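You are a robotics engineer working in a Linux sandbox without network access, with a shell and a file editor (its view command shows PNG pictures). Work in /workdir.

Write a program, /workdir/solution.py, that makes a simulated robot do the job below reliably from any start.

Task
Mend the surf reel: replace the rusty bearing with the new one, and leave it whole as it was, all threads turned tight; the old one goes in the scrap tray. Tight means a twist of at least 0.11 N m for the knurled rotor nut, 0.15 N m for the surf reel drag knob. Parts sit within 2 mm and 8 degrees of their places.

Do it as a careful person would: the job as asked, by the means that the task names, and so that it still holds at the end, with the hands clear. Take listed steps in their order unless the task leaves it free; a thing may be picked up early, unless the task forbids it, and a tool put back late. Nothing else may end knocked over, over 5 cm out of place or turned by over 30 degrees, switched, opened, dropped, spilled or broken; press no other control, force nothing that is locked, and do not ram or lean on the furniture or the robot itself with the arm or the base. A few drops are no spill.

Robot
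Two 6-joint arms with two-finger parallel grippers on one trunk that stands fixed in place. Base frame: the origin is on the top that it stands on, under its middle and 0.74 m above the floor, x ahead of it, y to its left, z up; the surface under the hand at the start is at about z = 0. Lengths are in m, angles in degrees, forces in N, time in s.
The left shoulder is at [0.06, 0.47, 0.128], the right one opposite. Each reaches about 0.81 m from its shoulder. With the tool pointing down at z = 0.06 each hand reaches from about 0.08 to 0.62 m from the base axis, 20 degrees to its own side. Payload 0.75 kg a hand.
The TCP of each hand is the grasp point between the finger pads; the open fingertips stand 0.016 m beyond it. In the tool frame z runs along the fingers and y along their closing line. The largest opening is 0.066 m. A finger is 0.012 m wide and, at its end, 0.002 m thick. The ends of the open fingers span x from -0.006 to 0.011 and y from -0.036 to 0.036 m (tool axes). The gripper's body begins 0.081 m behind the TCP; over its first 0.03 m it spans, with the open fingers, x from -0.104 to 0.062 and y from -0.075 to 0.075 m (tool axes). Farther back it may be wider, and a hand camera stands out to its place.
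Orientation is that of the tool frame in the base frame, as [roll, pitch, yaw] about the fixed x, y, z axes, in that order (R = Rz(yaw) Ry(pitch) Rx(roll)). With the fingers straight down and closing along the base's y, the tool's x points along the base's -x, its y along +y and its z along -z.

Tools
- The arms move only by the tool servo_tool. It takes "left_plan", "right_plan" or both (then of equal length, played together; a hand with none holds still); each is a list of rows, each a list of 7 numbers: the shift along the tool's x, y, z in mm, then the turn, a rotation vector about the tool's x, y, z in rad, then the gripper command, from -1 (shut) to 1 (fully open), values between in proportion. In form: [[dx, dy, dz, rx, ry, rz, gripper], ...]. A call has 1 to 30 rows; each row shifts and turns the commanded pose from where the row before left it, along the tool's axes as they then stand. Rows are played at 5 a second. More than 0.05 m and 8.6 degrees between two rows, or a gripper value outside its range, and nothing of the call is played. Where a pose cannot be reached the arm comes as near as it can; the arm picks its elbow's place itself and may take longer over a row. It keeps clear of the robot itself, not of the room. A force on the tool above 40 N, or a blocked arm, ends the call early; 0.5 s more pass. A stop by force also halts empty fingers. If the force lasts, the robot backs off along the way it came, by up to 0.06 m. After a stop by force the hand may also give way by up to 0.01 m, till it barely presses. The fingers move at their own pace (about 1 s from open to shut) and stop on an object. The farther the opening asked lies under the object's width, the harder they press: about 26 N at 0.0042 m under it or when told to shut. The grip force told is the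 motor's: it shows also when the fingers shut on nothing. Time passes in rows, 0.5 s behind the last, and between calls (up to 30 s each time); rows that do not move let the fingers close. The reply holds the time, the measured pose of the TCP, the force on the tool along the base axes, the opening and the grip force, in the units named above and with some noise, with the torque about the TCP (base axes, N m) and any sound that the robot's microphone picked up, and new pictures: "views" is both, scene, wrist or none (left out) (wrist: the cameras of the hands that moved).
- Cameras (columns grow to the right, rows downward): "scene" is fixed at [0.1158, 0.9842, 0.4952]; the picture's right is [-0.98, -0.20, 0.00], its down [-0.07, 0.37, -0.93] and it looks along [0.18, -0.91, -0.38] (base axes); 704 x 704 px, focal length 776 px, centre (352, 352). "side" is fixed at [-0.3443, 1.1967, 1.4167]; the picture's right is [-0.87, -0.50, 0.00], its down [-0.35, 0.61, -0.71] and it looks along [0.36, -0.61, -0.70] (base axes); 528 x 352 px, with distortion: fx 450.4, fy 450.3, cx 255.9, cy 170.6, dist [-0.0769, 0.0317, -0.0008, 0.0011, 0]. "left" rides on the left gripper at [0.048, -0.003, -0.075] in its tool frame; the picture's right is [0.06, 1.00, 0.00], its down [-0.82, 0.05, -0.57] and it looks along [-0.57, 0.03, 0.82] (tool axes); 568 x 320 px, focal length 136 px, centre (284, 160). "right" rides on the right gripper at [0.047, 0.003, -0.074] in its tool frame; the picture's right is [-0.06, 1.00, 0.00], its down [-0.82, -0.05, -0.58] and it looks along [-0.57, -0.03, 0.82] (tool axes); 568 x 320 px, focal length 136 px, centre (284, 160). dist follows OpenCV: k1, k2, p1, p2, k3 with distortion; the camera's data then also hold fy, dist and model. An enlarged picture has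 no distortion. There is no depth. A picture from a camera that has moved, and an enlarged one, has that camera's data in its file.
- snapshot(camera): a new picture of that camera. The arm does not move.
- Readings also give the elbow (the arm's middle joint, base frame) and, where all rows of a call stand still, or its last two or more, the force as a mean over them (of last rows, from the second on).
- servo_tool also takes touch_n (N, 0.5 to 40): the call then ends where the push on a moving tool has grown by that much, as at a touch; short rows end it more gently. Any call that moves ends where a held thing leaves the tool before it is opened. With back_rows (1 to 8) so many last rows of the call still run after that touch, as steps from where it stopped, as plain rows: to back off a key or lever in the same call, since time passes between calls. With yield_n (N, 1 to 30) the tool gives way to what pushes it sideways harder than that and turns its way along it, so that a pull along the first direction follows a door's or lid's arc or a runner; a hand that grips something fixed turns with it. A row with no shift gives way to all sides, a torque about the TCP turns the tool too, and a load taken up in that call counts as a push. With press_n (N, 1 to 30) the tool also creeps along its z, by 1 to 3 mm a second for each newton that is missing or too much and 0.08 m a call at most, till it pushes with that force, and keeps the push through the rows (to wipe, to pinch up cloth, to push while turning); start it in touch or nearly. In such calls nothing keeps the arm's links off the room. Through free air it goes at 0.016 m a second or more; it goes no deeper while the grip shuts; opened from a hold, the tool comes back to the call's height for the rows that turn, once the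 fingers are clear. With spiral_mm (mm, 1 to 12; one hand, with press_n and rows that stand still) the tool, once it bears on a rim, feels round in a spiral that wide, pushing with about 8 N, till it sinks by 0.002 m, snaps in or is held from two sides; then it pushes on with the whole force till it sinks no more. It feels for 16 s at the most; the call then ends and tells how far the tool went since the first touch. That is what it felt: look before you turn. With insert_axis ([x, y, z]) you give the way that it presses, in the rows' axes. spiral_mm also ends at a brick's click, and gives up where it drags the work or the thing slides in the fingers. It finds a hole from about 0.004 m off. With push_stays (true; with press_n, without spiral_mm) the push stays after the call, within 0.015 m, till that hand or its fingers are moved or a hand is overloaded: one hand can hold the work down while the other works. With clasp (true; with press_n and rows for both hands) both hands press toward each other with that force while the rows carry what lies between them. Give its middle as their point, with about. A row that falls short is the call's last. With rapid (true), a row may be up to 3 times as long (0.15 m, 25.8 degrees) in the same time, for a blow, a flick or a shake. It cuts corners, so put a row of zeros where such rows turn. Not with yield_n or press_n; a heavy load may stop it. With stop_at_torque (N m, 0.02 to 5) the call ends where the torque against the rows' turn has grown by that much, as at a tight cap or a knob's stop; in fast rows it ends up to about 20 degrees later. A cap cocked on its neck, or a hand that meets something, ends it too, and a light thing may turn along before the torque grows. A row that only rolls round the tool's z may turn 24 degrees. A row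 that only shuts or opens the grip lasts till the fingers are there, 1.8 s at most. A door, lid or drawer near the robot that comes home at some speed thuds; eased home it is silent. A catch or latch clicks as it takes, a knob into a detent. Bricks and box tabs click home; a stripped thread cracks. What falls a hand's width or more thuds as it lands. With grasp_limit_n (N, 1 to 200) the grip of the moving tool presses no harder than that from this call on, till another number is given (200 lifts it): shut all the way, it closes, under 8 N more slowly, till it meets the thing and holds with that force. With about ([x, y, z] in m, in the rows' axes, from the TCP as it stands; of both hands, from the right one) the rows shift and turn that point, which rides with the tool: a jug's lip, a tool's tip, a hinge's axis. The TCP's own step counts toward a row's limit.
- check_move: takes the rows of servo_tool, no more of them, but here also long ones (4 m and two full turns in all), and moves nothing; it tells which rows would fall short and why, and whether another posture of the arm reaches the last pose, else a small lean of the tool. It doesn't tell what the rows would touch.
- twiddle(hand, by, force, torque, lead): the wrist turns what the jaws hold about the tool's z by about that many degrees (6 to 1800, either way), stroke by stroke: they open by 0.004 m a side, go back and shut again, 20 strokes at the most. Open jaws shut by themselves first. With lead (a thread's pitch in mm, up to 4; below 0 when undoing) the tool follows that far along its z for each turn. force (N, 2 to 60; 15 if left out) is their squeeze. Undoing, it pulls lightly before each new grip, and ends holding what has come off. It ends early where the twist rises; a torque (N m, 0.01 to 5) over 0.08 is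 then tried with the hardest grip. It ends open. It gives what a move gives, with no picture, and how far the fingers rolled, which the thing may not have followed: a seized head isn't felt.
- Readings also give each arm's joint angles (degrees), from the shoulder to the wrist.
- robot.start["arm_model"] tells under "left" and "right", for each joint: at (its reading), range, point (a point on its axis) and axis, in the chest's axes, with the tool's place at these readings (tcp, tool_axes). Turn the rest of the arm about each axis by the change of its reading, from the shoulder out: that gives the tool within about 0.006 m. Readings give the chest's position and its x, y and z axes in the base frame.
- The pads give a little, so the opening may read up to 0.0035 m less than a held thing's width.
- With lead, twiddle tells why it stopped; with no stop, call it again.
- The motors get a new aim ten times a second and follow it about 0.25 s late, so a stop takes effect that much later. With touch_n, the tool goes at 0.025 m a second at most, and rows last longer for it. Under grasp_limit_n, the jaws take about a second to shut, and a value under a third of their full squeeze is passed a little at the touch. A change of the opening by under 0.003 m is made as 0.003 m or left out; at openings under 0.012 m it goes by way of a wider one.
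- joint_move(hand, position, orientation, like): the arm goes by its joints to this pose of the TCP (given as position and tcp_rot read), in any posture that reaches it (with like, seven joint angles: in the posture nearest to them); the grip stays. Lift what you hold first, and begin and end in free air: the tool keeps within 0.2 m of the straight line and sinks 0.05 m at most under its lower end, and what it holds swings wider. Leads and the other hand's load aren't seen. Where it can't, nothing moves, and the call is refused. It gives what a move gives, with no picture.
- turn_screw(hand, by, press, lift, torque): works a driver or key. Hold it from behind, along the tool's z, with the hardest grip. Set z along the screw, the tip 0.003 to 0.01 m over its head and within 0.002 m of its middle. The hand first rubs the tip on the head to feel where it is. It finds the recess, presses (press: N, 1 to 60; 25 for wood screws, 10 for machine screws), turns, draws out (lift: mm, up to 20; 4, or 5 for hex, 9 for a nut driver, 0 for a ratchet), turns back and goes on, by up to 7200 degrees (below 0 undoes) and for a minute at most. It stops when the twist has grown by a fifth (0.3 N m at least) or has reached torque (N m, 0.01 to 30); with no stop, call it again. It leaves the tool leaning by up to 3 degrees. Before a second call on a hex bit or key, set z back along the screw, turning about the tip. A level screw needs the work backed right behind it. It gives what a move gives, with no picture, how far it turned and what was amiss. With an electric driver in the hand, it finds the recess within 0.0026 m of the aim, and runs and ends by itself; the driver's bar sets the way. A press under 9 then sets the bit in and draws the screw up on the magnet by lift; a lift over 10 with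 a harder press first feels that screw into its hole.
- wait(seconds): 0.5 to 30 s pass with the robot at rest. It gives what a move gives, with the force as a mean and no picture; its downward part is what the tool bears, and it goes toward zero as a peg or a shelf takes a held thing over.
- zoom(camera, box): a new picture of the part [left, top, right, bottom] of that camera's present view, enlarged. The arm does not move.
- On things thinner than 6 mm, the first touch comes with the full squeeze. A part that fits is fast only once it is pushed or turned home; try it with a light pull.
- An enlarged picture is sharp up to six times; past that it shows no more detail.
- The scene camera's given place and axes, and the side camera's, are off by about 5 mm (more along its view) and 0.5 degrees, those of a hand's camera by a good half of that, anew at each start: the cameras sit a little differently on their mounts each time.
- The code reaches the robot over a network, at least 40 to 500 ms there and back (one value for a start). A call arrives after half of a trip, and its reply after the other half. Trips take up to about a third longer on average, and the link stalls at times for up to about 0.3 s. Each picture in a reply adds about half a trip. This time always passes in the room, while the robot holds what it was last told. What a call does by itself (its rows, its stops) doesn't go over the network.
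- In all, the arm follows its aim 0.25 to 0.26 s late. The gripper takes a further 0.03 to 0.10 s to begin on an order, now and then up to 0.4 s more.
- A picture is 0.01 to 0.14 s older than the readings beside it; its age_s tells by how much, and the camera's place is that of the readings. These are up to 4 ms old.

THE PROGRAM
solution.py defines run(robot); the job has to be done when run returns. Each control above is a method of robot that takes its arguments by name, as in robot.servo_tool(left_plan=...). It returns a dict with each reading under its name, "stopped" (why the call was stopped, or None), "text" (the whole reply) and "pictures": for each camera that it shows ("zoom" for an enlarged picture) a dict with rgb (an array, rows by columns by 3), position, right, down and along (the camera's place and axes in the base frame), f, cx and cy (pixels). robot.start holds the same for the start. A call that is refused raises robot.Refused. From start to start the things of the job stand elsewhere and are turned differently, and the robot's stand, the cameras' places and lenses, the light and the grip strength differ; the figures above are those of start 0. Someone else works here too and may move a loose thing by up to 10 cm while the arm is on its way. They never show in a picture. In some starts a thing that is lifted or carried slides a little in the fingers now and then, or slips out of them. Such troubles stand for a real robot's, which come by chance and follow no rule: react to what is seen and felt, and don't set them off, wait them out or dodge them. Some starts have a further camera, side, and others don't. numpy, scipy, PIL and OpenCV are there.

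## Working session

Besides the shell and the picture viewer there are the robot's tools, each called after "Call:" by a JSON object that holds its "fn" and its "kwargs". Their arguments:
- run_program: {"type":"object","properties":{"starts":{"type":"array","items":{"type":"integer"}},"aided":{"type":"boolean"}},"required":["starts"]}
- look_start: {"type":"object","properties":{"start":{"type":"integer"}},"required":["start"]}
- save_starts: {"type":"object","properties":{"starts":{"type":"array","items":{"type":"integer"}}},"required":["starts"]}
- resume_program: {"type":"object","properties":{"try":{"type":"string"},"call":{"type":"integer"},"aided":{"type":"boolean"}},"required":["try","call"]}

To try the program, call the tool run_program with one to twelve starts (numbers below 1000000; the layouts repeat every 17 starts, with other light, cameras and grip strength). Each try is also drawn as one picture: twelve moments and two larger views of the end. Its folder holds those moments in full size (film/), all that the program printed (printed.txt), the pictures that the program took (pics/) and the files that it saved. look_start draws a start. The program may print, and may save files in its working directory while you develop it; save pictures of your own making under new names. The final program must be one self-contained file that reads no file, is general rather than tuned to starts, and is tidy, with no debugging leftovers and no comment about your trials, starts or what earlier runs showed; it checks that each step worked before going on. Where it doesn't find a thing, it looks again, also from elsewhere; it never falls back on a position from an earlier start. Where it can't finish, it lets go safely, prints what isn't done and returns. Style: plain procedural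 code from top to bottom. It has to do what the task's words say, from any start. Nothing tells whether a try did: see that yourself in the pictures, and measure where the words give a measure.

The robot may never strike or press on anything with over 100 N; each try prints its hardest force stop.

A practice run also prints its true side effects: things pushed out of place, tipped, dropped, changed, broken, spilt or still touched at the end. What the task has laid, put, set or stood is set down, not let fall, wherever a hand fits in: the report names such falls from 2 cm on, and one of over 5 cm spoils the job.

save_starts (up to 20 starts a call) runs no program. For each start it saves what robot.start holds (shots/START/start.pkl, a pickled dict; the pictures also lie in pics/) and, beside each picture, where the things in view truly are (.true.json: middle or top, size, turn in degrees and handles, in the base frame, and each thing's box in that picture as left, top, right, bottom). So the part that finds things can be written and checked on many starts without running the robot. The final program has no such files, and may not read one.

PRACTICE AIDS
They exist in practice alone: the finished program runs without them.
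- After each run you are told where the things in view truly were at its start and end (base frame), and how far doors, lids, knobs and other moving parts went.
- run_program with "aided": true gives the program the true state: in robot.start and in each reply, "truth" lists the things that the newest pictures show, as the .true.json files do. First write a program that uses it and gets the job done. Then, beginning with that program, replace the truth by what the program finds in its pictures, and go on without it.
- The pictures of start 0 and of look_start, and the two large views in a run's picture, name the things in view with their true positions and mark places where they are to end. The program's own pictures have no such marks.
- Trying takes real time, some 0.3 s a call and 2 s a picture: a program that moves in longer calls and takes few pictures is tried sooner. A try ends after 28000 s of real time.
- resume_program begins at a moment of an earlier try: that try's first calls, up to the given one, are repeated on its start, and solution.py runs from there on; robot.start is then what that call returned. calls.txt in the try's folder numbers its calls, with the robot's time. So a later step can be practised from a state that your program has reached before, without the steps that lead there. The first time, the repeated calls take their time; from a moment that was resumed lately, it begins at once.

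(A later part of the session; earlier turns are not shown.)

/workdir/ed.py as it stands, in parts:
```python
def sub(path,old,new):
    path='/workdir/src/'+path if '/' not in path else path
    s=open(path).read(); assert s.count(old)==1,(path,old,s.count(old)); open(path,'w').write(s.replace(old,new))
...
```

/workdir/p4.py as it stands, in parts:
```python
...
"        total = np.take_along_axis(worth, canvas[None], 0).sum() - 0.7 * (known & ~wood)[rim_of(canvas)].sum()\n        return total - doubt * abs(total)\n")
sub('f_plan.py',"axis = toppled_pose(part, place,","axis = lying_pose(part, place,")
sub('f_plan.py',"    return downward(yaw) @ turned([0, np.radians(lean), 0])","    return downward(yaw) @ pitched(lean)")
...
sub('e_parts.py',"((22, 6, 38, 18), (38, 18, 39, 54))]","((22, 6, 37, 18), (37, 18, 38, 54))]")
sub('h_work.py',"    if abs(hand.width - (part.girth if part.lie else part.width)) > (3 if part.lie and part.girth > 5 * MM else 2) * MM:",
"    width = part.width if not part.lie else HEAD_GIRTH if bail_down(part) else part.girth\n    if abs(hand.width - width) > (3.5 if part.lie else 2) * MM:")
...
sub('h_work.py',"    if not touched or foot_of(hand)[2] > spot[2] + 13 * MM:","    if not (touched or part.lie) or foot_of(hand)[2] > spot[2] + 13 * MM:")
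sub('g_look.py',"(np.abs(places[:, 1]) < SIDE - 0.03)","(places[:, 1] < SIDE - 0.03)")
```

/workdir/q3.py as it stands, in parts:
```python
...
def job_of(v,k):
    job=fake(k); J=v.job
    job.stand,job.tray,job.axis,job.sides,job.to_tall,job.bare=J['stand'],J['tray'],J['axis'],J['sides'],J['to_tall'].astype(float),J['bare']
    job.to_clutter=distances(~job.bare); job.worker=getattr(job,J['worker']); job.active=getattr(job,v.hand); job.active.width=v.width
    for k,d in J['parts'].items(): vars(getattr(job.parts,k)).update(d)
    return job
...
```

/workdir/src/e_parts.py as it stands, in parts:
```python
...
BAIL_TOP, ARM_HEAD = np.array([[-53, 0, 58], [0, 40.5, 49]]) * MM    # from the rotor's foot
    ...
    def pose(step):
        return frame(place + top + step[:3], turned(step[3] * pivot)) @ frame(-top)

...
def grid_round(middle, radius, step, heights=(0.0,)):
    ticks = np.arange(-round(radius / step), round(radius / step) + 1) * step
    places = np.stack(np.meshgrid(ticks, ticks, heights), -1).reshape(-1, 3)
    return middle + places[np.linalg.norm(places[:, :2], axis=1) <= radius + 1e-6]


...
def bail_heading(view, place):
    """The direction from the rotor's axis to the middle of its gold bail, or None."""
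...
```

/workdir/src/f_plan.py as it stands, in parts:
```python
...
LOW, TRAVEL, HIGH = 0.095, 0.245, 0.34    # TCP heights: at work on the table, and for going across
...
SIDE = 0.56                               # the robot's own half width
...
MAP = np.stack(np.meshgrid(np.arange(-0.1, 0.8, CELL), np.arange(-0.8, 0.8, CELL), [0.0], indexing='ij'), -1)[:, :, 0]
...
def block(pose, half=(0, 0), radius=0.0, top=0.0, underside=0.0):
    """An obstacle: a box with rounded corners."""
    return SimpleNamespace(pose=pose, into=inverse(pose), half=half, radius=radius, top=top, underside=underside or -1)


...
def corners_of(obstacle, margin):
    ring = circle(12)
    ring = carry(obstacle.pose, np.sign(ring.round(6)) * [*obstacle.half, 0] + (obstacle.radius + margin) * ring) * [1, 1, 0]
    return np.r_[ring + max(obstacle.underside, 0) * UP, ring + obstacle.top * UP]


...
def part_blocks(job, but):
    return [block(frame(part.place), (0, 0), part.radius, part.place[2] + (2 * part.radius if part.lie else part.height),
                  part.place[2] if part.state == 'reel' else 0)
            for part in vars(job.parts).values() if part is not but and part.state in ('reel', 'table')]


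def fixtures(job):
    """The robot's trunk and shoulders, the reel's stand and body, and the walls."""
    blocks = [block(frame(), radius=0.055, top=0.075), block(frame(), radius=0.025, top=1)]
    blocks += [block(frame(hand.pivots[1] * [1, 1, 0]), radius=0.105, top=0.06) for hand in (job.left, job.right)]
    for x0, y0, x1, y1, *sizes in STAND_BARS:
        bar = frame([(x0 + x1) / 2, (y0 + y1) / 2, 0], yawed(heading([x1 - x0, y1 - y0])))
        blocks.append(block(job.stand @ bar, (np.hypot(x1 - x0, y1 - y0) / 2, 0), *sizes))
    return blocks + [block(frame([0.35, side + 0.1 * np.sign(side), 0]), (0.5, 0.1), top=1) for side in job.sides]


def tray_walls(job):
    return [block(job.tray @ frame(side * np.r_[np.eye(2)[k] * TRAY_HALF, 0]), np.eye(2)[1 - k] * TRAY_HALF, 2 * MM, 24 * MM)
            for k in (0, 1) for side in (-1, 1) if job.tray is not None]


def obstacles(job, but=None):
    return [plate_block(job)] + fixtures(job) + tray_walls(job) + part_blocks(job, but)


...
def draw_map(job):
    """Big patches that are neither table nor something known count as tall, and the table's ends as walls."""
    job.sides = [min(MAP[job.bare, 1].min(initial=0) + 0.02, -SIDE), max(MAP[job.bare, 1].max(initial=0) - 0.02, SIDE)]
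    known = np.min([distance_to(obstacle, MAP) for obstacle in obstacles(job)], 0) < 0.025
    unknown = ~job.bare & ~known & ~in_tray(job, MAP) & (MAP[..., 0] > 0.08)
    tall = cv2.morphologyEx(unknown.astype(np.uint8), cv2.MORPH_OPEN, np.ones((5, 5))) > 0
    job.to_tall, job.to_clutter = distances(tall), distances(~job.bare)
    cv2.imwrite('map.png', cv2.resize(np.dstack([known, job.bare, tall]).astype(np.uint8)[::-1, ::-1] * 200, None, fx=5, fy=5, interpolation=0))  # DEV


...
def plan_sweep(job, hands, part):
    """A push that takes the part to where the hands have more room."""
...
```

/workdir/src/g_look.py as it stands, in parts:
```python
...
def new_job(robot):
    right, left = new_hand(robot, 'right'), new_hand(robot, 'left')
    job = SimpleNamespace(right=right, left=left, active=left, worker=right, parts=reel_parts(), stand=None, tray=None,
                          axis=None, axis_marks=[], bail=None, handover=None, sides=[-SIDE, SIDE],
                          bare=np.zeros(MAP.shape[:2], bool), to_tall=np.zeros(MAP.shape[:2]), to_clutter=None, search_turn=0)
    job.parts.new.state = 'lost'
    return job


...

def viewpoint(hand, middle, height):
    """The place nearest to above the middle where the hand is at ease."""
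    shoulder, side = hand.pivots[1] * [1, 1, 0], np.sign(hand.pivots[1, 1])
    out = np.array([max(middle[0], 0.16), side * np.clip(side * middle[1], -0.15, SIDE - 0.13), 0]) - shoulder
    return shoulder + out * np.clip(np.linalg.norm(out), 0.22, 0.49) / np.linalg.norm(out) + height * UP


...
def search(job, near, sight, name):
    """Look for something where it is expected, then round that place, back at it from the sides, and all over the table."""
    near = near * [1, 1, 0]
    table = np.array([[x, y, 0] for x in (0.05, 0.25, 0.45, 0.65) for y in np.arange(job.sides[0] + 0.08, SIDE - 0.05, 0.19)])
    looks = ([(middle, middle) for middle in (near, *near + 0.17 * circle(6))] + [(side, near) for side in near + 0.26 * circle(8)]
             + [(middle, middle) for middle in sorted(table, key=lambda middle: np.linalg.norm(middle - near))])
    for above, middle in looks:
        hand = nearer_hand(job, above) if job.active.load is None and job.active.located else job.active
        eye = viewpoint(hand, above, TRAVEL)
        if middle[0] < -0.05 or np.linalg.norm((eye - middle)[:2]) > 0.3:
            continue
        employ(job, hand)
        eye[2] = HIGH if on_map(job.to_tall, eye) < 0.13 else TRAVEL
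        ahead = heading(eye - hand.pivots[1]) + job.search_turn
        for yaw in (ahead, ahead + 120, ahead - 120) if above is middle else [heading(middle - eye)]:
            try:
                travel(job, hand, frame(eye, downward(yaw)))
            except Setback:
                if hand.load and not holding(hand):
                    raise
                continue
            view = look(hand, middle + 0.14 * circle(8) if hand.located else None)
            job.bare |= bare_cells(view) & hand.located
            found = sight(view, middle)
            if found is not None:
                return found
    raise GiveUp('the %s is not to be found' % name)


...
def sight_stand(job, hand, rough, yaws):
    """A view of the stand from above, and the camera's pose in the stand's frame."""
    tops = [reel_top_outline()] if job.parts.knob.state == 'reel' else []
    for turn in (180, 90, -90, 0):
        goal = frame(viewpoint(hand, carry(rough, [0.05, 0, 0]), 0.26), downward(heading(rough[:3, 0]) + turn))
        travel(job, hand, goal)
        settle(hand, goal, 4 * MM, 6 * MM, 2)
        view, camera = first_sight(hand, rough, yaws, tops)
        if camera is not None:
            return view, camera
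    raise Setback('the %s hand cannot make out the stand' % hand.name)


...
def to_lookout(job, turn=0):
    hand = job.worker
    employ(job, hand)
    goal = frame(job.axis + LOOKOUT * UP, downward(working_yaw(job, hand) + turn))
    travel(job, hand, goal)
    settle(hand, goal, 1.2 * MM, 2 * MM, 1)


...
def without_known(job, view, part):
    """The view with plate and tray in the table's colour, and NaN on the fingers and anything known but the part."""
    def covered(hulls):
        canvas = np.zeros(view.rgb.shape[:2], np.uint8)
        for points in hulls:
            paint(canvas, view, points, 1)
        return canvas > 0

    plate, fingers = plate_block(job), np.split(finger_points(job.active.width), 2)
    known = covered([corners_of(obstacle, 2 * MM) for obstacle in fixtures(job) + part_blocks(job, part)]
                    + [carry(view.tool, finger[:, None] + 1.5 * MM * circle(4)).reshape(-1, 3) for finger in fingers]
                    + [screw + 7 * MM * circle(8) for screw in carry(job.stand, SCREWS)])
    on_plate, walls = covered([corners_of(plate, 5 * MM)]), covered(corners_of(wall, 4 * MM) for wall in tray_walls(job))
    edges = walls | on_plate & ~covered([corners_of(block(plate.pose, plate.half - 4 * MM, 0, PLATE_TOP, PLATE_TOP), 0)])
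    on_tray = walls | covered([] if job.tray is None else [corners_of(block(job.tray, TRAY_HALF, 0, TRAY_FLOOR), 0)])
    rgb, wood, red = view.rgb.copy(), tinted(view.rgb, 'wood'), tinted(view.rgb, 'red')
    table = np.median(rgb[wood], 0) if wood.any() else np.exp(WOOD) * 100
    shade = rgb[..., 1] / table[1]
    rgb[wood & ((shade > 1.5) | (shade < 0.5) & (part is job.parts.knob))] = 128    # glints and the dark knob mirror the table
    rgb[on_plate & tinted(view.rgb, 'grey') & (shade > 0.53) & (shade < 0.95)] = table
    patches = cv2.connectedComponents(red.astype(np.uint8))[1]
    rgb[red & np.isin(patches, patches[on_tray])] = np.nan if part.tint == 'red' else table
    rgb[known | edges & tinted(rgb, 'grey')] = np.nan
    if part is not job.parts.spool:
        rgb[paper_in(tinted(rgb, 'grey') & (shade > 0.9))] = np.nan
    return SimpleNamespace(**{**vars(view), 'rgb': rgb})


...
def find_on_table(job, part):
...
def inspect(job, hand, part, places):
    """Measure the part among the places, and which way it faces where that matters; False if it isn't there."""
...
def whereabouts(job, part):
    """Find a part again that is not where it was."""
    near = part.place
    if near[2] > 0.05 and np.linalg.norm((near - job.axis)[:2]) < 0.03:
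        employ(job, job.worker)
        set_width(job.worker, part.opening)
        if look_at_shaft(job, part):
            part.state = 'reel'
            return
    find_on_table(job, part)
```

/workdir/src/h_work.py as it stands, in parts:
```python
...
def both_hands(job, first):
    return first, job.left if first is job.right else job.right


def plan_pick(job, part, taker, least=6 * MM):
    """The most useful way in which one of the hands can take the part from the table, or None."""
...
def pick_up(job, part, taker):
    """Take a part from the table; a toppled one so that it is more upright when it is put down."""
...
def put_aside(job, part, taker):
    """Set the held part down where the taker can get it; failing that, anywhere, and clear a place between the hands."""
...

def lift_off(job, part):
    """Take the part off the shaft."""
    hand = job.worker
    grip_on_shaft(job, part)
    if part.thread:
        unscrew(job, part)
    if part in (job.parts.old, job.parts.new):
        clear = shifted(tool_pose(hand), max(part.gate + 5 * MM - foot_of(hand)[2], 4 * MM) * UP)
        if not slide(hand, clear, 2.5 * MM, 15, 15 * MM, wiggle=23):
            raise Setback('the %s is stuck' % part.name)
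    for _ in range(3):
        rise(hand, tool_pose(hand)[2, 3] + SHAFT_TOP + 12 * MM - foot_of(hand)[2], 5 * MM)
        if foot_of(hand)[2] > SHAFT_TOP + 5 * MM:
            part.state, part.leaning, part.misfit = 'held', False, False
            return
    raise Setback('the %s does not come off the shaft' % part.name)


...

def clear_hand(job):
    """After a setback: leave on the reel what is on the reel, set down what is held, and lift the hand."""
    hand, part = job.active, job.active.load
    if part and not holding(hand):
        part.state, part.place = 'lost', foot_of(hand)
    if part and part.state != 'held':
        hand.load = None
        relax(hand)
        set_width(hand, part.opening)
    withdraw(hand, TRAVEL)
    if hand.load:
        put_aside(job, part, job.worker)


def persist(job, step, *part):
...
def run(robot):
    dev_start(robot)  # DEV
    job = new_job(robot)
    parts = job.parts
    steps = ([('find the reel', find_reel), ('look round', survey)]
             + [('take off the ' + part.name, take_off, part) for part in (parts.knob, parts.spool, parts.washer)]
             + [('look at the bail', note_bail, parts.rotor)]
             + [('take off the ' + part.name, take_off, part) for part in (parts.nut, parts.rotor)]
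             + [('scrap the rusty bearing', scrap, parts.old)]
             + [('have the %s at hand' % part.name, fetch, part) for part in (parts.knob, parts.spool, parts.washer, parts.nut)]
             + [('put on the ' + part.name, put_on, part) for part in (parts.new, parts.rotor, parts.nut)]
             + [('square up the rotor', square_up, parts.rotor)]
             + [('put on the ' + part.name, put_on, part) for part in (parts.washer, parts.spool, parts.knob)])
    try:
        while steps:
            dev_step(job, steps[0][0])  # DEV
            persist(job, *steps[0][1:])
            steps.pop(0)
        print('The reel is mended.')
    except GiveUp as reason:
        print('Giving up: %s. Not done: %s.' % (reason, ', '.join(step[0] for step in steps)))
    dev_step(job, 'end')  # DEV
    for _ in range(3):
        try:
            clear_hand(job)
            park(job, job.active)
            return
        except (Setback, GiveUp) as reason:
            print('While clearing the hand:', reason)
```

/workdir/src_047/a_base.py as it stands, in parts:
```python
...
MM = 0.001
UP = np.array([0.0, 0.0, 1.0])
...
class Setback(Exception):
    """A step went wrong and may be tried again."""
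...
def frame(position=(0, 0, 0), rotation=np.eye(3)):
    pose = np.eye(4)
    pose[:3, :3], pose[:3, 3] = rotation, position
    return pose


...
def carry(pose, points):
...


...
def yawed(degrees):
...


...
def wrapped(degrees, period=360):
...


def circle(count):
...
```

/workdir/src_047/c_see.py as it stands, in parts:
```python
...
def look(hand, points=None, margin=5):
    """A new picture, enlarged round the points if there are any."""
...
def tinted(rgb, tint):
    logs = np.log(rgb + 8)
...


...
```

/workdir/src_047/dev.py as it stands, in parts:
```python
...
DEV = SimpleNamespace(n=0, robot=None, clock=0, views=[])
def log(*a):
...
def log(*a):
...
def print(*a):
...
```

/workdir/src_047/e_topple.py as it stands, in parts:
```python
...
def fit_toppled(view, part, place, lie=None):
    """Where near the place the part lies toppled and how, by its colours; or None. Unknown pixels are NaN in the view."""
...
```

```bash
cd /workdir && cat q3.py q4.py y2.py lib.py ed.py sl.sh; cat src/dev.py
```

```text
exec(open('fake.py').read())
import time
def job_of(v,k):
    job=fake(k); J=v.job
    job.stand,job.tray,job.axis,job.sides,job.to_tall,job.bare=J['stand'],J['tray'],J['axis'],J['sides'],J['to_tall'].astype(float),J['bare']
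    job.to_clutter=distances(~job.bare); job.worker=getattr(job,J['worker']); job.active=getattr(job,v.hand); job.active.width=v.width
    for k,d in J['parts'].items(): vars(getattr(job.parts,k)).update(d)
    return job
if __name__=='__main__':
  ims=[]
  for run,n,p in (('045_start6',32,[.4695,-.2858,0]),('045_start8',38,[.335,-.302,0]),('045_start12',55,[.503,-.363,0]),('045_start3',34,[.451,-.098,0]),('045_start6',36,[.4695,-.2858,0])):
    v=V(run,n); job=job_of(v,int(run[9:])%17); part=job.parts.rotor; t0=time.time()
    f=fit_toppled(without_known(job,v,part),part,np.array(p)); ims.append(DEV.last); print(time.time()-t0)
    if f:
        part.place,part.lie=f; part.state='table'; t0=time.time(); plan=plan_pick(job,part,job.worker); print(plan and (plan.hand.name,plan.pose()[:3,3],plan.pose()[:3,2],plan.release[:3,3],plan.release[:3,2]),time.time()-t0)
  for run,n,p in (('045_start6',33,[.4695,-.2858,0]),('045_start6',37,[.4695,-.2858,0]),('045_start8',39,[.335,-.302,0]),('045_start8',43,[.335,-.302,0]),('045_start8',47,[.335,-.302,0])):
    v=V(run,n); job=job_of(v,int(run[9:])%17); part=job.parts.rotor
    f=fit_toppled(without_known(job,v,part),part,np.array(p),SimpleNamespace(tilt=61,way=part.lie.way)); ims.append(DEV.last)
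  cv2.imwrite('m.png',np.vstack([np.hstack(ims[:5]),np.hstack(ims[5:])]))
src=open('q3.py').read().split("if __name__")[0]; exec(src)
v=V('051_start206',624); job=job_of(v,206%17); part=job.parts.washer; part.state='table'; part.lie=None; part.place=np.array([.6524,-.4287,0])
print(job.sides, on_map(job.to_tall,part.place))
h=job.right
for lean in (0,15,30,-15,-30,-42):
    out=[]
    for yaw in range(0,360,30):
        p=grip_pose(part,part.place,yaw,lean)
        if at_ease(h,p): out.append('%d:%.0f/%.0f'%(yaw,1e3*clearance(job,carry(p,gripper_points(part.opening)),part),1e3*room_for(job,h,part,p)))
    print(lean,out)
print(plan_pick(job,part,job.worker) is not None)
_command = command
DEV.slips, DEV.rng = 0, None
NAMES = {'drag knob': 'surf reel drag knob', 'spool': 'surf reel spool', 'shim washer': 'red shim washer', 'rotor nut': 'knurled rotor nut', 'rotor': 'reel rotor'}
def command(hand, aims, rest=1, wiggle=0):
    if DEV.rng is None:
        DEV.rng = np.random.default_rng(int(abs(hand.robot.start['pictures']['scene']['position'][0]) * 1e6))
    part = hand.load
    if part and part.state == 'held' and len(aims) >= 4 and not wiggle and DEV.slips < 4 and tool_pose(hand)[2, 3] > .06 and DEV.rng.random() < 0.09:
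        DEV.slips += 1
        k = DEV.rng.integers(1, len(aims) - 1)
        rows = []
        for i, aim in enumerate(aims[:k + 3]):
            step = inverse(forward(hand, hand.sent)[0]) @ forward(hand, aim)[0]
            rows.append([*step[:3, 3] / MM, *turn_of(step[:3, :3]), hand.grip if i < k else min(1, 2 * (hand.span + .007) / FULL_WIDTH - 1)])
            hand.sent = aim
        hand.load = None
        try:
            play(hand, rows + [[0] * 6 + [rows[-1][6]]] * 4)
            play(hand, still(hand, 6))
        finally:
            hand.load = part
        name = NAMES.get(part.name, part.name)
        t = truth(hand.robot.snapshot(camera=hand.name), name) or truth(hand.robot.snapshot(camera='scene'), name)
        log('DROP', part.name, (tool_pose(hand)[:3, 3] / MM).round(), t and (t['centre'], t['tilt']))
        return play(hand, still(hand))
    _command(hand, aims, rest, wiggle)
# offline access to the library
import glob
for f in ['src/a_base.py','src/dev.py']+sorted(glob.glob('/workdir/src/[b-y]_*.py')):
    exec(compile(open('/workdir/'+f if not f.startswith('/') else f).read(),f,'exec'))
def loadview(p):
    d=pickle.load(open(p,'rb')); d['rgb']=d['rgb'].astype(np.float32); return SimpleNamespace(**d)
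def picview(p):
    return SimpleNamespace(rgb=np.asarray(p['rgb'],np.float32),pose=camera_pose(p),f=p['f'],centre=np.array([p['cx'],p['cy']])-.5)
def bgr(v,s=1):
    return cv2.resize(np.ascontiguousarray(np.clip(np.nan_to_num(v[:,:,::-1]),0,255).astype(np.uint8)),None,fx=s,fy=s,interpolation=cv2.INTER_CUBIC)
def V(run,n): return loadview('/workdir/runs/%s/views/%03d.pkl'%(run,n))
def log(*a): builtins.print(*a)
print=builtins.print
def sub(path,old,new):
    path='/workdir/src/'+path if '/' not in path else path
    s=open(path).read(); assert s.count(old)==1,(path,old,s.count(old)); open(path,'w').write(s.replace(old,new))
def between(path,a,b,new):
    path='/workdir/src/'+path
    s=open(path).read(); i=s.index(a); j=s.index(b,i+1) if b else len(s); open(path,'w').write(s[:i]+new+s[j:])
#!/bin/bash
# events only
grep "^DROP\|^FOUND\|^PICK\|^SET DOWN\|^Trying\|^Giving\|^STOPPED\|^===\|^SEATED\|^SWEEP" runs/$1/log.txt | sed 's/namespace//; s/np.float64//; s/\([0-9]\.[0-9]\{4\}\)[0-9]*/\1/g; s/  */ /g; s/ real=[0-9]*//' | cut -c1-${2:-125}
# DEV helpers
import pickle, os
np.set_printoptions(precision=4, suppress=True, linewidth=170)
DEV = SimpleNamespace(n=0, robot=None, clock=0, views=[])
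def log(*a):
    print(*a, flush=True)
def keep(hand, view):
    DEV.n += 1; view.n = DEV.n
    if DEV.robot is not None:
        os.makedirs('views', exist_ok=True)
        d = dict(view.__dict__); d['rgb'] = np.round(view.rgb).clip(0, 255).astype(np.uint8); d.update(hand=hand.name, width=hand.width, mount=hand.mount, offsets=hand.offsets)
        job = getattr(DEV, 'job', None)
        if job is not None:
            d['job'] = dict(stand=job.stand, tray=job.tray, axis=job.axis, sides=job.sides, to_tall=job.to_tall.astype(np.float16), bare=job.bare, worker=job.worker.name,
                            parts={k: {a: getattr(p, a) for a in ('place', 'state', 'lie', 'handled', 'yaw', 'stray')} for k, p in vars(job.parts).items()})
        pickle.dump(d, open('views/%03d.pkl' % DEV.n, 'wb'))
    return view
def draw(view, outline, camera, good, tag):
    im = np.ascontiguousarray(view.rgb[:, :, ::-1]).clip(0, 255).astype(np.uint8)
    for u, g in zip(project(view, outline[:, :3], camera), good):
        if np.abs(u).max() < 5000: cv2.circle(im, tuple(int(k) for k in u * 16), 12, (0, 255, 0) if g else (0, 0, 255), -1, cv2.LINE_AA, 4)
    os.makedirs('fits', exist_ok=True); cv2.imwrite('fits/%03d_%s.jpg' % (getattr(view, 'n', 0), tag), im)
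def truth(reply, name):
    T = reply['truth']; T = T['things'] if isinstance(T, dict) else T
    return next((t for t in T if t['name'] == name), None)
def show(tag, hand):
    r = hand.reply; h = hand.name; T = tool_pose(hand)
    log(tag, 't', r['clock'], 'p', (T[:3, 3] / MM).round(1), 'tilt', np.degrees(T[:2, 2]).round(1), 'yaw', round(heading(T[:3, 1]) - 90, 1), 'F', r[h + '_wrist_force'], 'T', r[h + '_ft_torque'], 'w', r[h + '_grip_width'], r[h + '_finger_force'], r['stopped'] or '', extra(r))
def extra(r):
    return [l for l in r['text'].split('\n') if not l.startswith(('left_', 'right_', 'clock', 'chest', 'left joints', 'right joints'))]
def save_state(name, **k):
    def strip(v):
        return SimpleNamespace(**{a: b for a, b in v.__dict__.items() if a not in ('robot', 'reply')}) if hasattr(v, 'robot') else v
    pickle.dump({a: strip(b) for a, b in k.items()}, open(name + '.pkl', 'wb'))
def load_state(robot, path):
    d = pickle.load(open('/workdir/runs/' + path + '.pkl', 'rb'))
    for v in d.values():
        if hasattr(v, 'told_mount'):
            v.robot = robot; note(v, robot.start)
    return d
def scene_zoom(robot, point, half=0.06, camera='scene'):
    c = DEV.scene; d = np.array(point) - c['position']; z = d @ c['along']
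    u, v, k = c['cx'] + c['f'] * (d @ c['right']) / z, c['cy'] + c['f'] * (d @ c['down']) / z, c['f'] * half / z
    return robot.zoom(camera='scene', box=[int(max(0, u - k)), int(max(0, v - k)), int(min(704, u + k)), int(min(704, v + k))])


def tr(robot,stand,names,z=.17,half=.04):
    zz=scene_zoom(robot,carry(stand,[0,0,z]),half)
    for n in names:
        t=truth(zz,n); log('   ',n,t and (t['centre'],t['size'],t['yaw'],t['tilt'],t['foot_top_z']))
    return zz
def resume(robot,path,start):
    DEV.robot=robot; DEV.scene=pickle.load(open('/workdir/shots/%d/start.pkl'%start,'rb'))['pictures']['scene']
    d=load_state(robot,path)
    for v in d.values():
        if hasattr(v,'told_mount') and not hasattr(v,'first_picture'): v.first_picture=pickle.load(open('/workdir/shots/%d/start.pkl'%start,'rb'))['pictures'][v.name]
    return d
def go(h,g,stride=.035,**k):
    move(h,g,stride); settle(h,g,**k)
def alltruth(zz):
    for t in zz['truth']:
        if t.get('centre') and t['centre'][1]<.5: log('     T',t['name'],t.get('centre'),t.get('size'),t.get('yaw'),t.get('tilt'),t.get('foot_top_z'))
def roll0(h,deg,rise=0,step=24,**o):
    n=int(np.ceil(abs(deg)/step))
    return play(h,[[0,0,-rise/MM/n,0,0,np.radians(deg/n),h.grip]]*n,**o)
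def putdown0(h,spot,z,width,yaw=0):
    go(h,frame(spot+[0,0,.23],downward(yaw)),across=2*MM,height=4*MM)
    go(h,frame(spot+[0,0,z+.012],downward(yaw)),across=1*MM)
    for dz in (.006,.003,.001,-.001,-.003,-.005):
        move(h,frame(spot+[0,0,z+dz],downward(yaw)),.004,rest=2); show('down',h)
        if h.reply[h.name+'_wrist_force'][2]>5: break
    set_width(h,width); move(h,frame(spot+[0,0,z+.03],downward(yaw)),.01); look(h,spot+.03*circle(8))
    go(h,frame(spot+[0,0,.23],downward(yaw)),across=2*MM,height=4*MM)
def dev_start(robot):
    import time
    DEV.robot = robot; DEV.scene = robot.start['pictures']['scene']; DEV.t0 = time.time()
def dev_step(job, name):
    import time
    h = job.active; DEV.job = job
    log('=== %s   t=%.0f real=%.0f view=%d' % (name, max(job.left.reply['clock'], job.right.reply['clock']), time.time() - DEV.t0, DEV.n))
    if 'truth' in h.robot.start and job.stand is not None:
        for t in h.robot.snapshot(camera=h.name).get('truth', []):
            if t.get('centre') and t['centre'][1] < .5 and t['name'] != 'leaflet': log('     T', t['name'], t['centre'], t.get('yaw'), t.get('tilt'))
import builtins
_out = open('log.txt', 'w')
def log(*a):
    builtins.print(*a, file=_out, flush=True)
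def print(*a):
    log(*a); builtins.print(*a, flush=True)
def draw_toppled(view, canvas, tag):
    im = cv2.resize(np.nan_to_num(view.rgb[:, :, ::-1]).clip(0, 255).astype(np.uint8), None, fx=2, fy=2)
    big = cv2.resize(canvas, None, fx=2, fy=2, interpolation=0)
    im[(big != np.roll(big, 1, 0)) | (big != np.roll(big, 1, 1))] = (255, 0, 255)
    DEV.last = im; DEV.k = getattr(DEV, 'k', 0) + 1
    if DEV.robot is not None:
        os.makedirs('fits', exist_ok=True); cv2.imwrite('fits/%03d_%s%d.jpg' % (DEV.n, tag, DEV.k), im)
```

```bash
cd /workdir && cat > q5.py <<'E'
exec(open('q3.py').read().split("if __name__")[0])
ims=[]
for n in (408,413,368,372,403):
    v=V('052_start206',n); job=job_of(v,206%17); part=job.parts.spool
    w=without_known(job,v,part)
    ims.append(np.hstack([cv2.resize(bgr(v.rgb),(568,320)),cv2.resize(bgr(w.rgb),(568,320))]))
    print(n,v.rgb.shape,job.sides)
cv2.imwrite('m.png',np.vstack(ims))
E
python3 q5.py; cat src/c_see.py | head -80
```

```text
408 (320, 568, 3) [np.float64(-0.5699999999999998), np.float64(0.7700000000000014)]
413 (320, 568, 3) [np.float64(-0.5699999999999998), np.float64(0.7700000000000014)]
368 (320, 568, 3) [np.float64(-0.5699999999999998), np.float64(0.7700000000000014)]
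372 (320, 568, 3) [np.float64(-0.5699999999999998), np.float64(0.7700000000000014)]
403 (320, 568, 3) [np.float64(-0.5699999999999998), np.float64(0.7700000000000014)]
# ---------------------------------------------------------------- pictures

RED, BLUE, GREY = np.array([1.0, 0, 0]), np.array([0, 0, 1.0]), np.ones(3) / 3
GREEN = np.array([0, 1.0, 0])
WOOD = np.array([0.245, 0, -0.34])    # log(channel / green)
TINTS = {   # least and most of log(red / green) and log(blue / green)
    'wood': ((0.12, -0.60), (0.42, -0.18)), 'grey': ((-0.2, -0.23), (0.23, 0.2)), 'blue': ((-9, 0.25), (-0.2, 9)),
    'red': ((0.45, -0.25), (9, 9)), 'brass': ((-9, -9), (9, -0.62)), 'rust': ((0.42, -0.62), (9, -0.27))}


def camera_pose(picture):
    axes = np.c_[picture['right'], picture['down'], picture['along']]
    return frame(picture['position'], Rotation.from_matrix(axes).as_matrix())


def white_balance(picture):
    """The gains of the colour channels that give the table top its usual colour."""
    rgb = cv2.GaussianBlur(np.asarray(picture['rgb'], np.float32), (0, 0), 1.5)
    logs = np.log(rgb[tinted(rgb, 'wood')] + 8)
    return np.exp(WOOD - np.median(logs - logs[:, 1:2], 0)).astype(np.float32) if len(logs) > 2000 else np.float32(1)


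def view_of(hand, picture):
    """A picture that the resting hand's camera took, with the camera's true pose."""
    tool = tool_pose(hand)
    return SimpleNamespace(
        rgb=cv2.GaussianBlur(np.asarray(picture['rgb'], np.float32), (0, 0), 0.8) * hand.balance, joints=hand.joints,
        tool=tool, pose=tool @ hand.mount, f=picture['f'], centre=np.array([picture['cx'], picture['cy']]) - 0.5)


def project(view, points, pose=None):
    local = carry(inverse(view.pose if pose is None else pose), points)
    return view.centre + view.f * local[..., :2] / np.maximum(local[..., 2:], 0.005)


def look(hand, points=None, margin=5):
    """A new picture, enlarged round the points if there are any."""
    if points is None:
        return keep(hand, view_of(hand, hand.robot.snapshot(camera=hand.name)['pictures'][hand.name]))
    whole = hand.first_picture
    size = np.array(whole['rgb'].shape[1::-1])
    pixels = project(SimpleNamespace(pose=tool_pose(hand) @ hand.mount, f=whole['f'],
                                     centre=np.array([whole['cx'], whole['cy']])), points)
    low, high = np.clip(pixels.min(0) - margin, 0, size), np.clip(pixels.max(0) + margin, 0, size)
    half = size / 2 * np.clip(((high - low) / size).max(), 1 / 6, 1)
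    middle = np.clip((low + high) / 2, half, size - half)
    box = [int(round(v)) for v in (*(middle - half), *(middle + half))]
    return keep(hand, view_of(hand, hand.robot.zoom(camera=hand.name, box=box)['pictures']['zoom']))


def colours(view, pixels):
    """Colours at the pixels, NaN outside the picture."""
    flat = np.clip(pixels, -9999, 9999).astype(np.float32).reshape(-1, 2)
    grid = np.resize(flat, (len(flat) // 1024 + 1, 1024, 2))
    found = cv2.remap(view.rgb, grid, None, cv2.INTER_LINEAR, borderValue=(np.nan,) * 3)
    return found.reshape(-1, 3)[:len(flat)].reshape(*pixels.shape[:-1], 3)


def tinted(rgb, tint):
    logs = np.log(rgb + 8)
    shade = logs[..., ::2] - logs[..., 1:2]
    return ((shade > TINTS[tint][0]) & (shade < TINTS[tint][1])).all(-1)


def woodiness(rgb):
    return (rgb[..., 0] - rgb[..., 2]) / (rgb[..., 0] + rgb[..., 2] + 12)


def plan_view(view, middle, half, step):
    """The picture redrawn on the level plane through middle: rows along x, columns along y."""
    ticks = np.arange(-round(half / step), round(half / step) + 1) * step
    points = np.stack(np.meshgrid(ticks, ticks, [0.0], indexing='ij'), -1)[:, :, 0] + middle
    return colours(view, project(view, points)), points


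def edge(points, along, rising, channel):
    """Rows of an outline: a point, the edge's direction, the side where the channel is brighter, the channel."""
    return np.hstack(np.broadcast_arrays(np.asarray(points, float), along, rising, channel))
```

View /workdir/m.png

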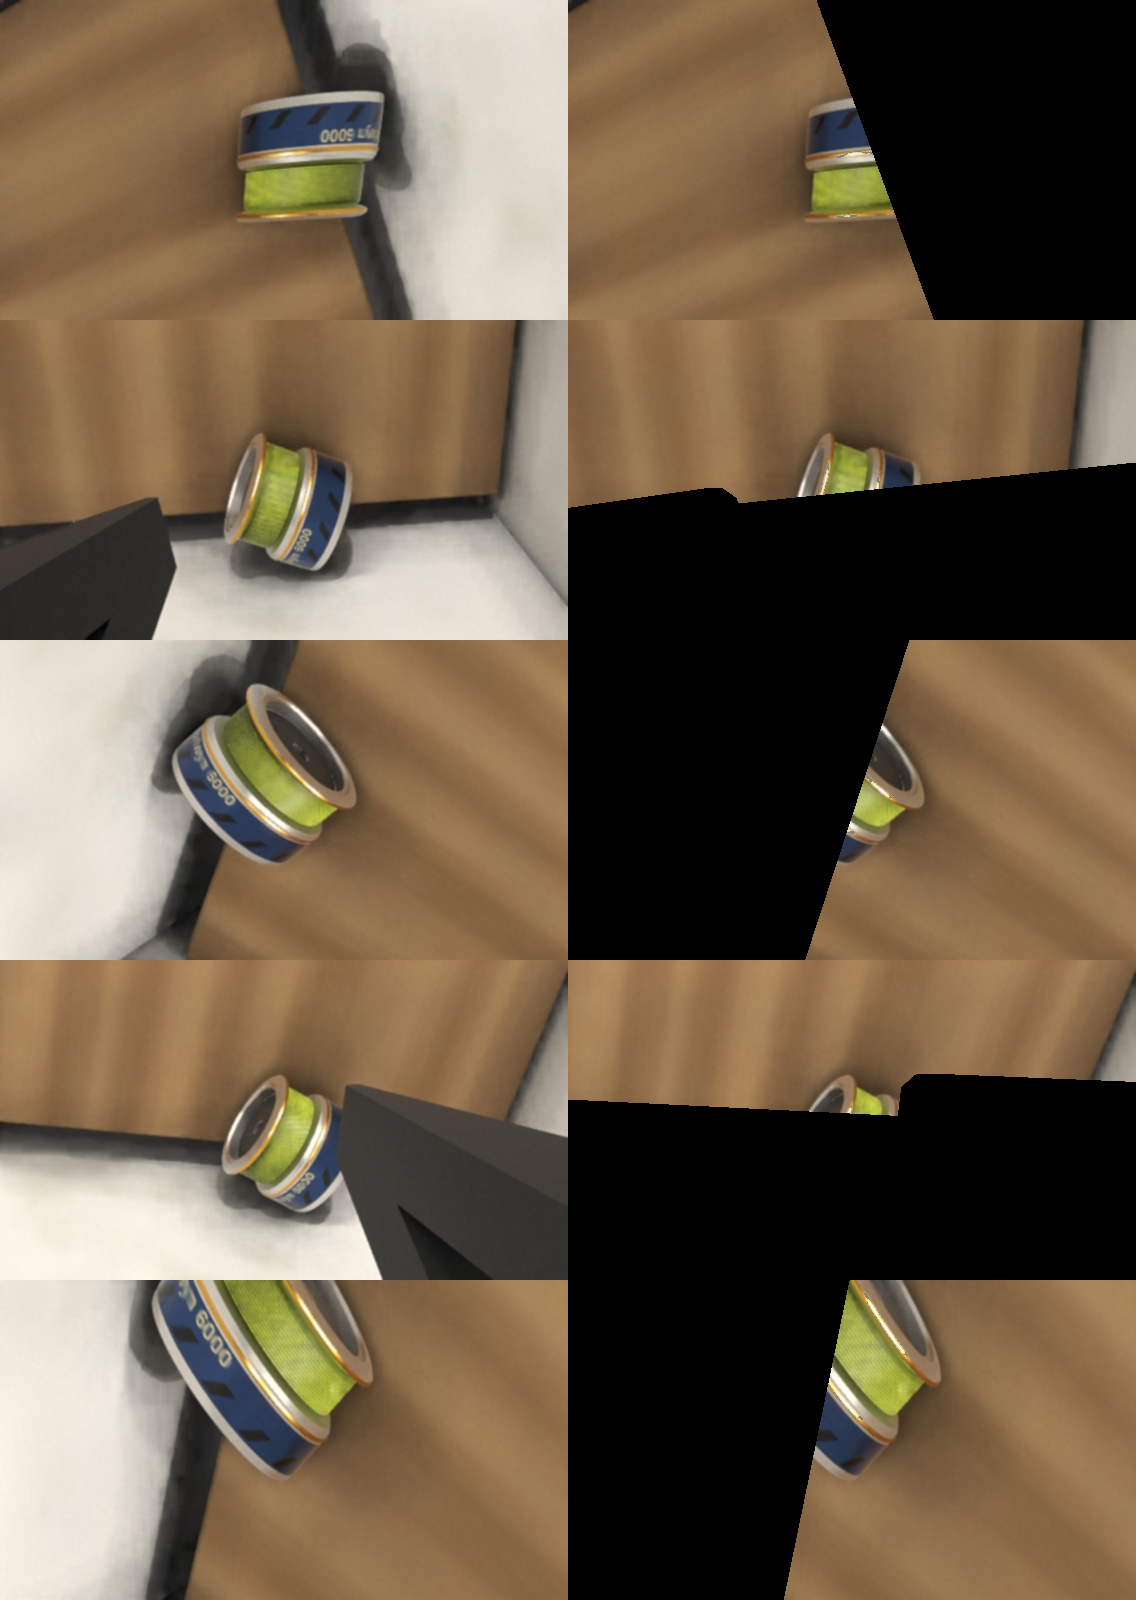

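```bash
cd /workdir && cp -r src src_052 && cat > e.py <<'E'
from ed import *
sub('f_plan.py','''    """The robot's trunk and shoulders, the reel's stand and body, and the walls."""''','''    """The robot's trunk and shoulders, and the reel's stand and body."""''')
sub('f_plan.py','''    return blocks + [block(frame([0.35, side + 0.1 * np.sign(side), 0]), (0.5, 0.1), top=1) for side in job.sides]
''','''    return blocks


def walls(job, margin):
    """The walls ahead and to both sides, brought nearer by the margin."""
    return [block(frame(rotation=yawed(way)) @ frame([end - margin + 0.1, 0, 0]), (0.1, 1), top=1) for way, end in job.ends.items()]
''')
sub('f_plan.py','''fixtures(job) + tray_walls(job) + part_blocks(job, but)''','''fixtures(job) + walls(job, 0.02) + tray_walls(job) + part_blocks(job, but)''')
sub('f_plan.py','''    job.sides = [min(MAP[job.bare, 1].min(initial=0) + 0.02, -SIDE), max(MAP[job.bare, 1].max(initial=0) - 0.02, SIDE)]
''','''    job.ends = {way: (MAP[job.bare] @ yawed(way)[:, 0]).max(initial=SIDE + 0.02) for way in job.ends}
''')
sub('g_look.py','''sides=[-SIDE, SIDE],''','''ends=dict.fromkeys((-90, 0, 90), SIDE + 0.02),''')
sub('g_look.py','''def viewpoint(hand, middle, height):''','''def viewpoint(job, hand, middle, height):''')
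sub('g_look.py','''    out = np.array([max(middle[0], 0.16), side''','''    out = np.array([np.clip(middle[0], 0.16, job.ends[0] - 0.15), side''')
sub('g_look.py','''np.arange(job.sides[0] + 0.08,''','''np.arange(0.1 - job.ends[-90],''')
sub('g_look.py','''viewpoint(hand, above, TRAVEL)''','''viewpoint(job, hand, above, TRAVEL)''')
sub('g_look.py','''viewpoint(hand, carry(rough''','''viewpoint(job, hand, carry(rough''')
sub('g_look.py','''    on_plate, walls = covered([corners_of(plate, 5 * MM)]), covered(corners_of(wall, 4 * MM) for wall in tray_walls(job))
    edges = walls | on_plate''','''    on_plate, tray_rim = covered([corners_of(plate, 5 * MM)]), covered(corners_of(wall, 4 * MM) for wall in tray_walls(job))
    edges = tray_rim | on_plate''')
sub('g_look.py','''    on_tray = walls | covered''','''    on_tray = tray_rim | covered''')
sub('g_look.py','''    rgb[known | edges & tinted(rgb, 'grey')] = np.nan
''','''    coloured = cv2.dilate((tinted(view.rgb, 'blue') | tinted(view.rgb, 'brass')).astype(np.uint8), np.ones((7, 7))) > 0
    edges |= covered(corners_of(wall, 0) for wall in walls(job, 0.02)) & ~coloured
    rgb[known | edges & tinted(rgb, 'grey')] = np.nan
''')
sub('g_look.py','''            part.state = 'reel'
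            return
    find_on_table(job, part)''','''            part.state = 'reel'
            return
        if inspect(job, job.worker, part, grid_round(job.axis, 25 * MM, 2 * MM, np.arange(part.seat, part.gate + 6 * MM, 3 * MM))):
            part.state, part.wound, part.stray = 'table', 0, True    # it lies loose on top of the reel
            return
    find_on_table(job, part)''')
sub('h_work.py','''        lift_off(job, part)
    if part.state == 'held':
        put_aside(job, part, job.worker)
''','''        lift_off(job, part)
    if part.state == 'table' and part.place[2] > 0.05:
        pick_up(job, part, job.worker)
    if part.state == 'held':
        put_aside(job, part, job.worker)
''')
sub('h_work.py','''def clear_hand(job):''','''def check_bail(job, rotor):
    """If something has knocked the bail round, open the reel again and put that right."""
    to_lookout(job)
    bail = bail_heading(look(job.worker, rotor.place + BAIL_TOP * UP + 0.06 * circle(8)), rotor.place)
    log('LAST BAIL', bail and wrapped(bail - 90 - job.bail))  # DEV
    if bail is not None and abs(wrapped(bail - 90 - job.bail)) > 6:
        for step, part in ((take_off, job.parts.knob), (take_off, job.parts.spool), (square_up, rotor),
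                           (put_on, job.parts.spool), (put_on, job.parts.knob)):
            persist(job, step, part)
        raise Setback('the bail had been turned')


def clear_hand(job):''')
sub('h_work.py','''(parts.washer, parts.spool, parts.knob)])''','''(parts.washer, parts.spool, parts.knob)]
             + [('check the bail', check_bail, parts.rotor)])''')
sub('dev.py','sides=job.sides','ends=job.ends')
sub('/workdir/q3.py',"job.stand,job.tray,job.axis,job.sides,job.to_tall,job.bare=J['stand'],J['tray'],J['axis'],J['sides'],","job.ends={way: (MAP[J['bare']] @ yawed(way)[:, 0]).max(initial=SIDE + 0.02) for way in (-90,0,90)}\n    job.stand,job.tray,job.axis,job.to_tall,job.bare=J['stand'],J['tray'],J['axis'],")
E
python3 e.py; grep -n "sides" src/*.py fake.py | grep -v '"""'; cat fake.py
```

```text
src/c_see.py:132:    sides = [(colours(view, pixels + k * reach * normals) * outline[:, 9:]).sum(-1) for k in (1, -1)]
src/c_see.py:133:    return np.tanh(np.nan_to_num(sides[0] - sides[1]) / 25).mean(-1)
exec(open('/workdir/lib.py').read())
import json
class R: pass
def fake(k):
    r=R(); r.start=pickle.load(open('/workdir/shots/%d/start.pkl'%k,'rb'))
    job=new_job(r); T={}
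    for f in glob.glob('/workdir/shots/%d/pics/*.true.json'%k):
        d=json.load(open(f)); d=d['things'] if isinstance(d,dict) else d
        for t in d: T[t['name']]=t
    L=[(.24,.02,.229,-.115),(.29,-.18,.482,-.169),(.24,.02,.253,-.124),(.29,-.08,.354,-.172),(.29,-.08,.34,.004),(.24,.02,.367,-.12),(.29,-.08,.116,-.021),(.29,.02,.425,-.065),(.19,-.08,.172,-.167),(.29,.02,.3,-.123),(.19,-.08,.177,-.246),(.29,-.03,.225,-.113),(.24,-.08,.192,-.004),(.24,-.08,.235,.001),(.19,.02,.11,-.193),(.19,.02,.196,-.172),(.19,-.03,.122,-.27)][k]
    job.stand=frame([L[0],L[1],0]); job.axis=job.stand[:3,3]; job.worker=job.left if L[1]>0 else job.right; job.active=job.worker
    job.tray=frame([L[0],L[1]+.19,0],yawed(90))
    for p in vars(job.parts).values(): p.place=job.axis+p.seat*UP
    job.parts.new.state='table'; job.parts.new.place=np.array([L[2],L[3],0])
    lf=T.get('leaflet') or dict(centre=[L[0]+.3,L[1]+.29,.13],yaw=-90); c=lf['centre']
    tall=distance_to(block(frame([c[0],c[1],0],yawed(lf['yaw'])),(.21,.096)),MAP)<=0
    tall|=(MAP[...,1]<-.6)|(MAP[...,0]>.68)
    job.to_tall=distances(tall)
    known=np.min([distance_to(o,MAP) for o in obstacles(job)],0)<.01
    job.to_clutter=distances(tall|known|in_tray(job,MAP)); job.leaf=c
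    return job
```

```bash
cd /workdir && cat > q5.py <<'E'
exec(open('q3.py').read().split("if __name__")[0])
ims=[]
for n in (408,413,368,372,403):
    v=V('052_start206',n); job=job_of(v,206%17); part=job.parts.spool
    w=without_known(job,v,part)
    f=fit_toppled(w,part,np.array([.566,-.563,0])); print(n,f,job.ends)
    ims.append(np.hstack([cv2.resize(bgr(w.rgb),(455,256)),DEV.last]))
    if f and n==408:
        part.place,part.lie=f; part.state='table'; draw_map(job); t0=time.time()
        for name,fn in (('pick',lambda:plan_pick(job,part,job.worker)),('pick3',lambda:plan_pick(job,part,job.worker,3*MM)),('sweep',lambda:plan_sweep(job,both_hands(job,job.worker),part)),('pick0',lambda:plan_pick(job,part,job.worker,0))):
            plan=fn(); print(name,plan and (plan.hand.name,plan.pose()[:3,3],plan.pose()[:3,2],plan.push),time.time()-t0)
cv2.imwrite('m.png',np.vstack(ims))
E
python3 q5.py
```

```text
toppled spool 0 tint 0.53 wood 0.06 known 0.87 clear 0.82 [ 562.2 -562.1   -0.5] [ 92. 159.]
408 (array([ 0.5622, -0.5621, -0.0005]), namespace(tilt=92, way=np.float64(159.3))) {-90: np.float64(0.6099999999999999), 0: np.float64(0.7599999999999996), 90: np.float64(0.7900000000000014)}
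pick None 0.5992264747619629
pick3 None 1.1921825408935547
sweep None 1.870246410369873
pick0 ('right', array([ 0.5542, -0.5591,  0.0355]), array([ 0.5498, -0.2078, -0.809 ]), None) 2.008737564086914
toppled spool 0 tint 0.52 wood 0.11 known 0.83 clear 0.89 [ 560.4 -563.     0. ] [ 92. 150.]
413 (array([ 0.5604, -0.563 ,  0.    ]), namespace(tilt=92, way=np.float64(150.0))) {-90: np.float64(0.6099999999999999), 0: np.float64(0.7599999999999996), 90: np.float64(0.7900000000000014)}
toppled spool 0 tint 0.44 wood 0.11 known 0.77 clear 0.96 [ 562.1 -573.2    0.4] [ 92. 156.]
368 (array([ 0.5621, -0.5732,  0.0004]), namespace(tilt=92, way=np.float64(155.7))) {-90: np.float64(0.6099999999999999), 0: np.float64(0.7599999999999996), 90: np.float64(0.7900000000000014)}
toppled spool 0 tint 0.36 wood 0.09 known 0.60 clear 0.85 [ 560.4 -575.2    0. ] [ 92. 154.]
372 None {-90: np.float64(0.6099999999999999), 0: np.float64(0.7599999999999996), 90: np.float64(0.7900000000000014)}
toppled spool 0 tint 0.38 wood 0.06 known 0.62 clear 0.90 [ 561.2 -562.9    0.5] [ 92. 156.]
403 None {-90: np.float64(0.6099999999999999), 0: np.float64(0.7599999999999996), 90: np.float64(0.7900000000000014)}
```

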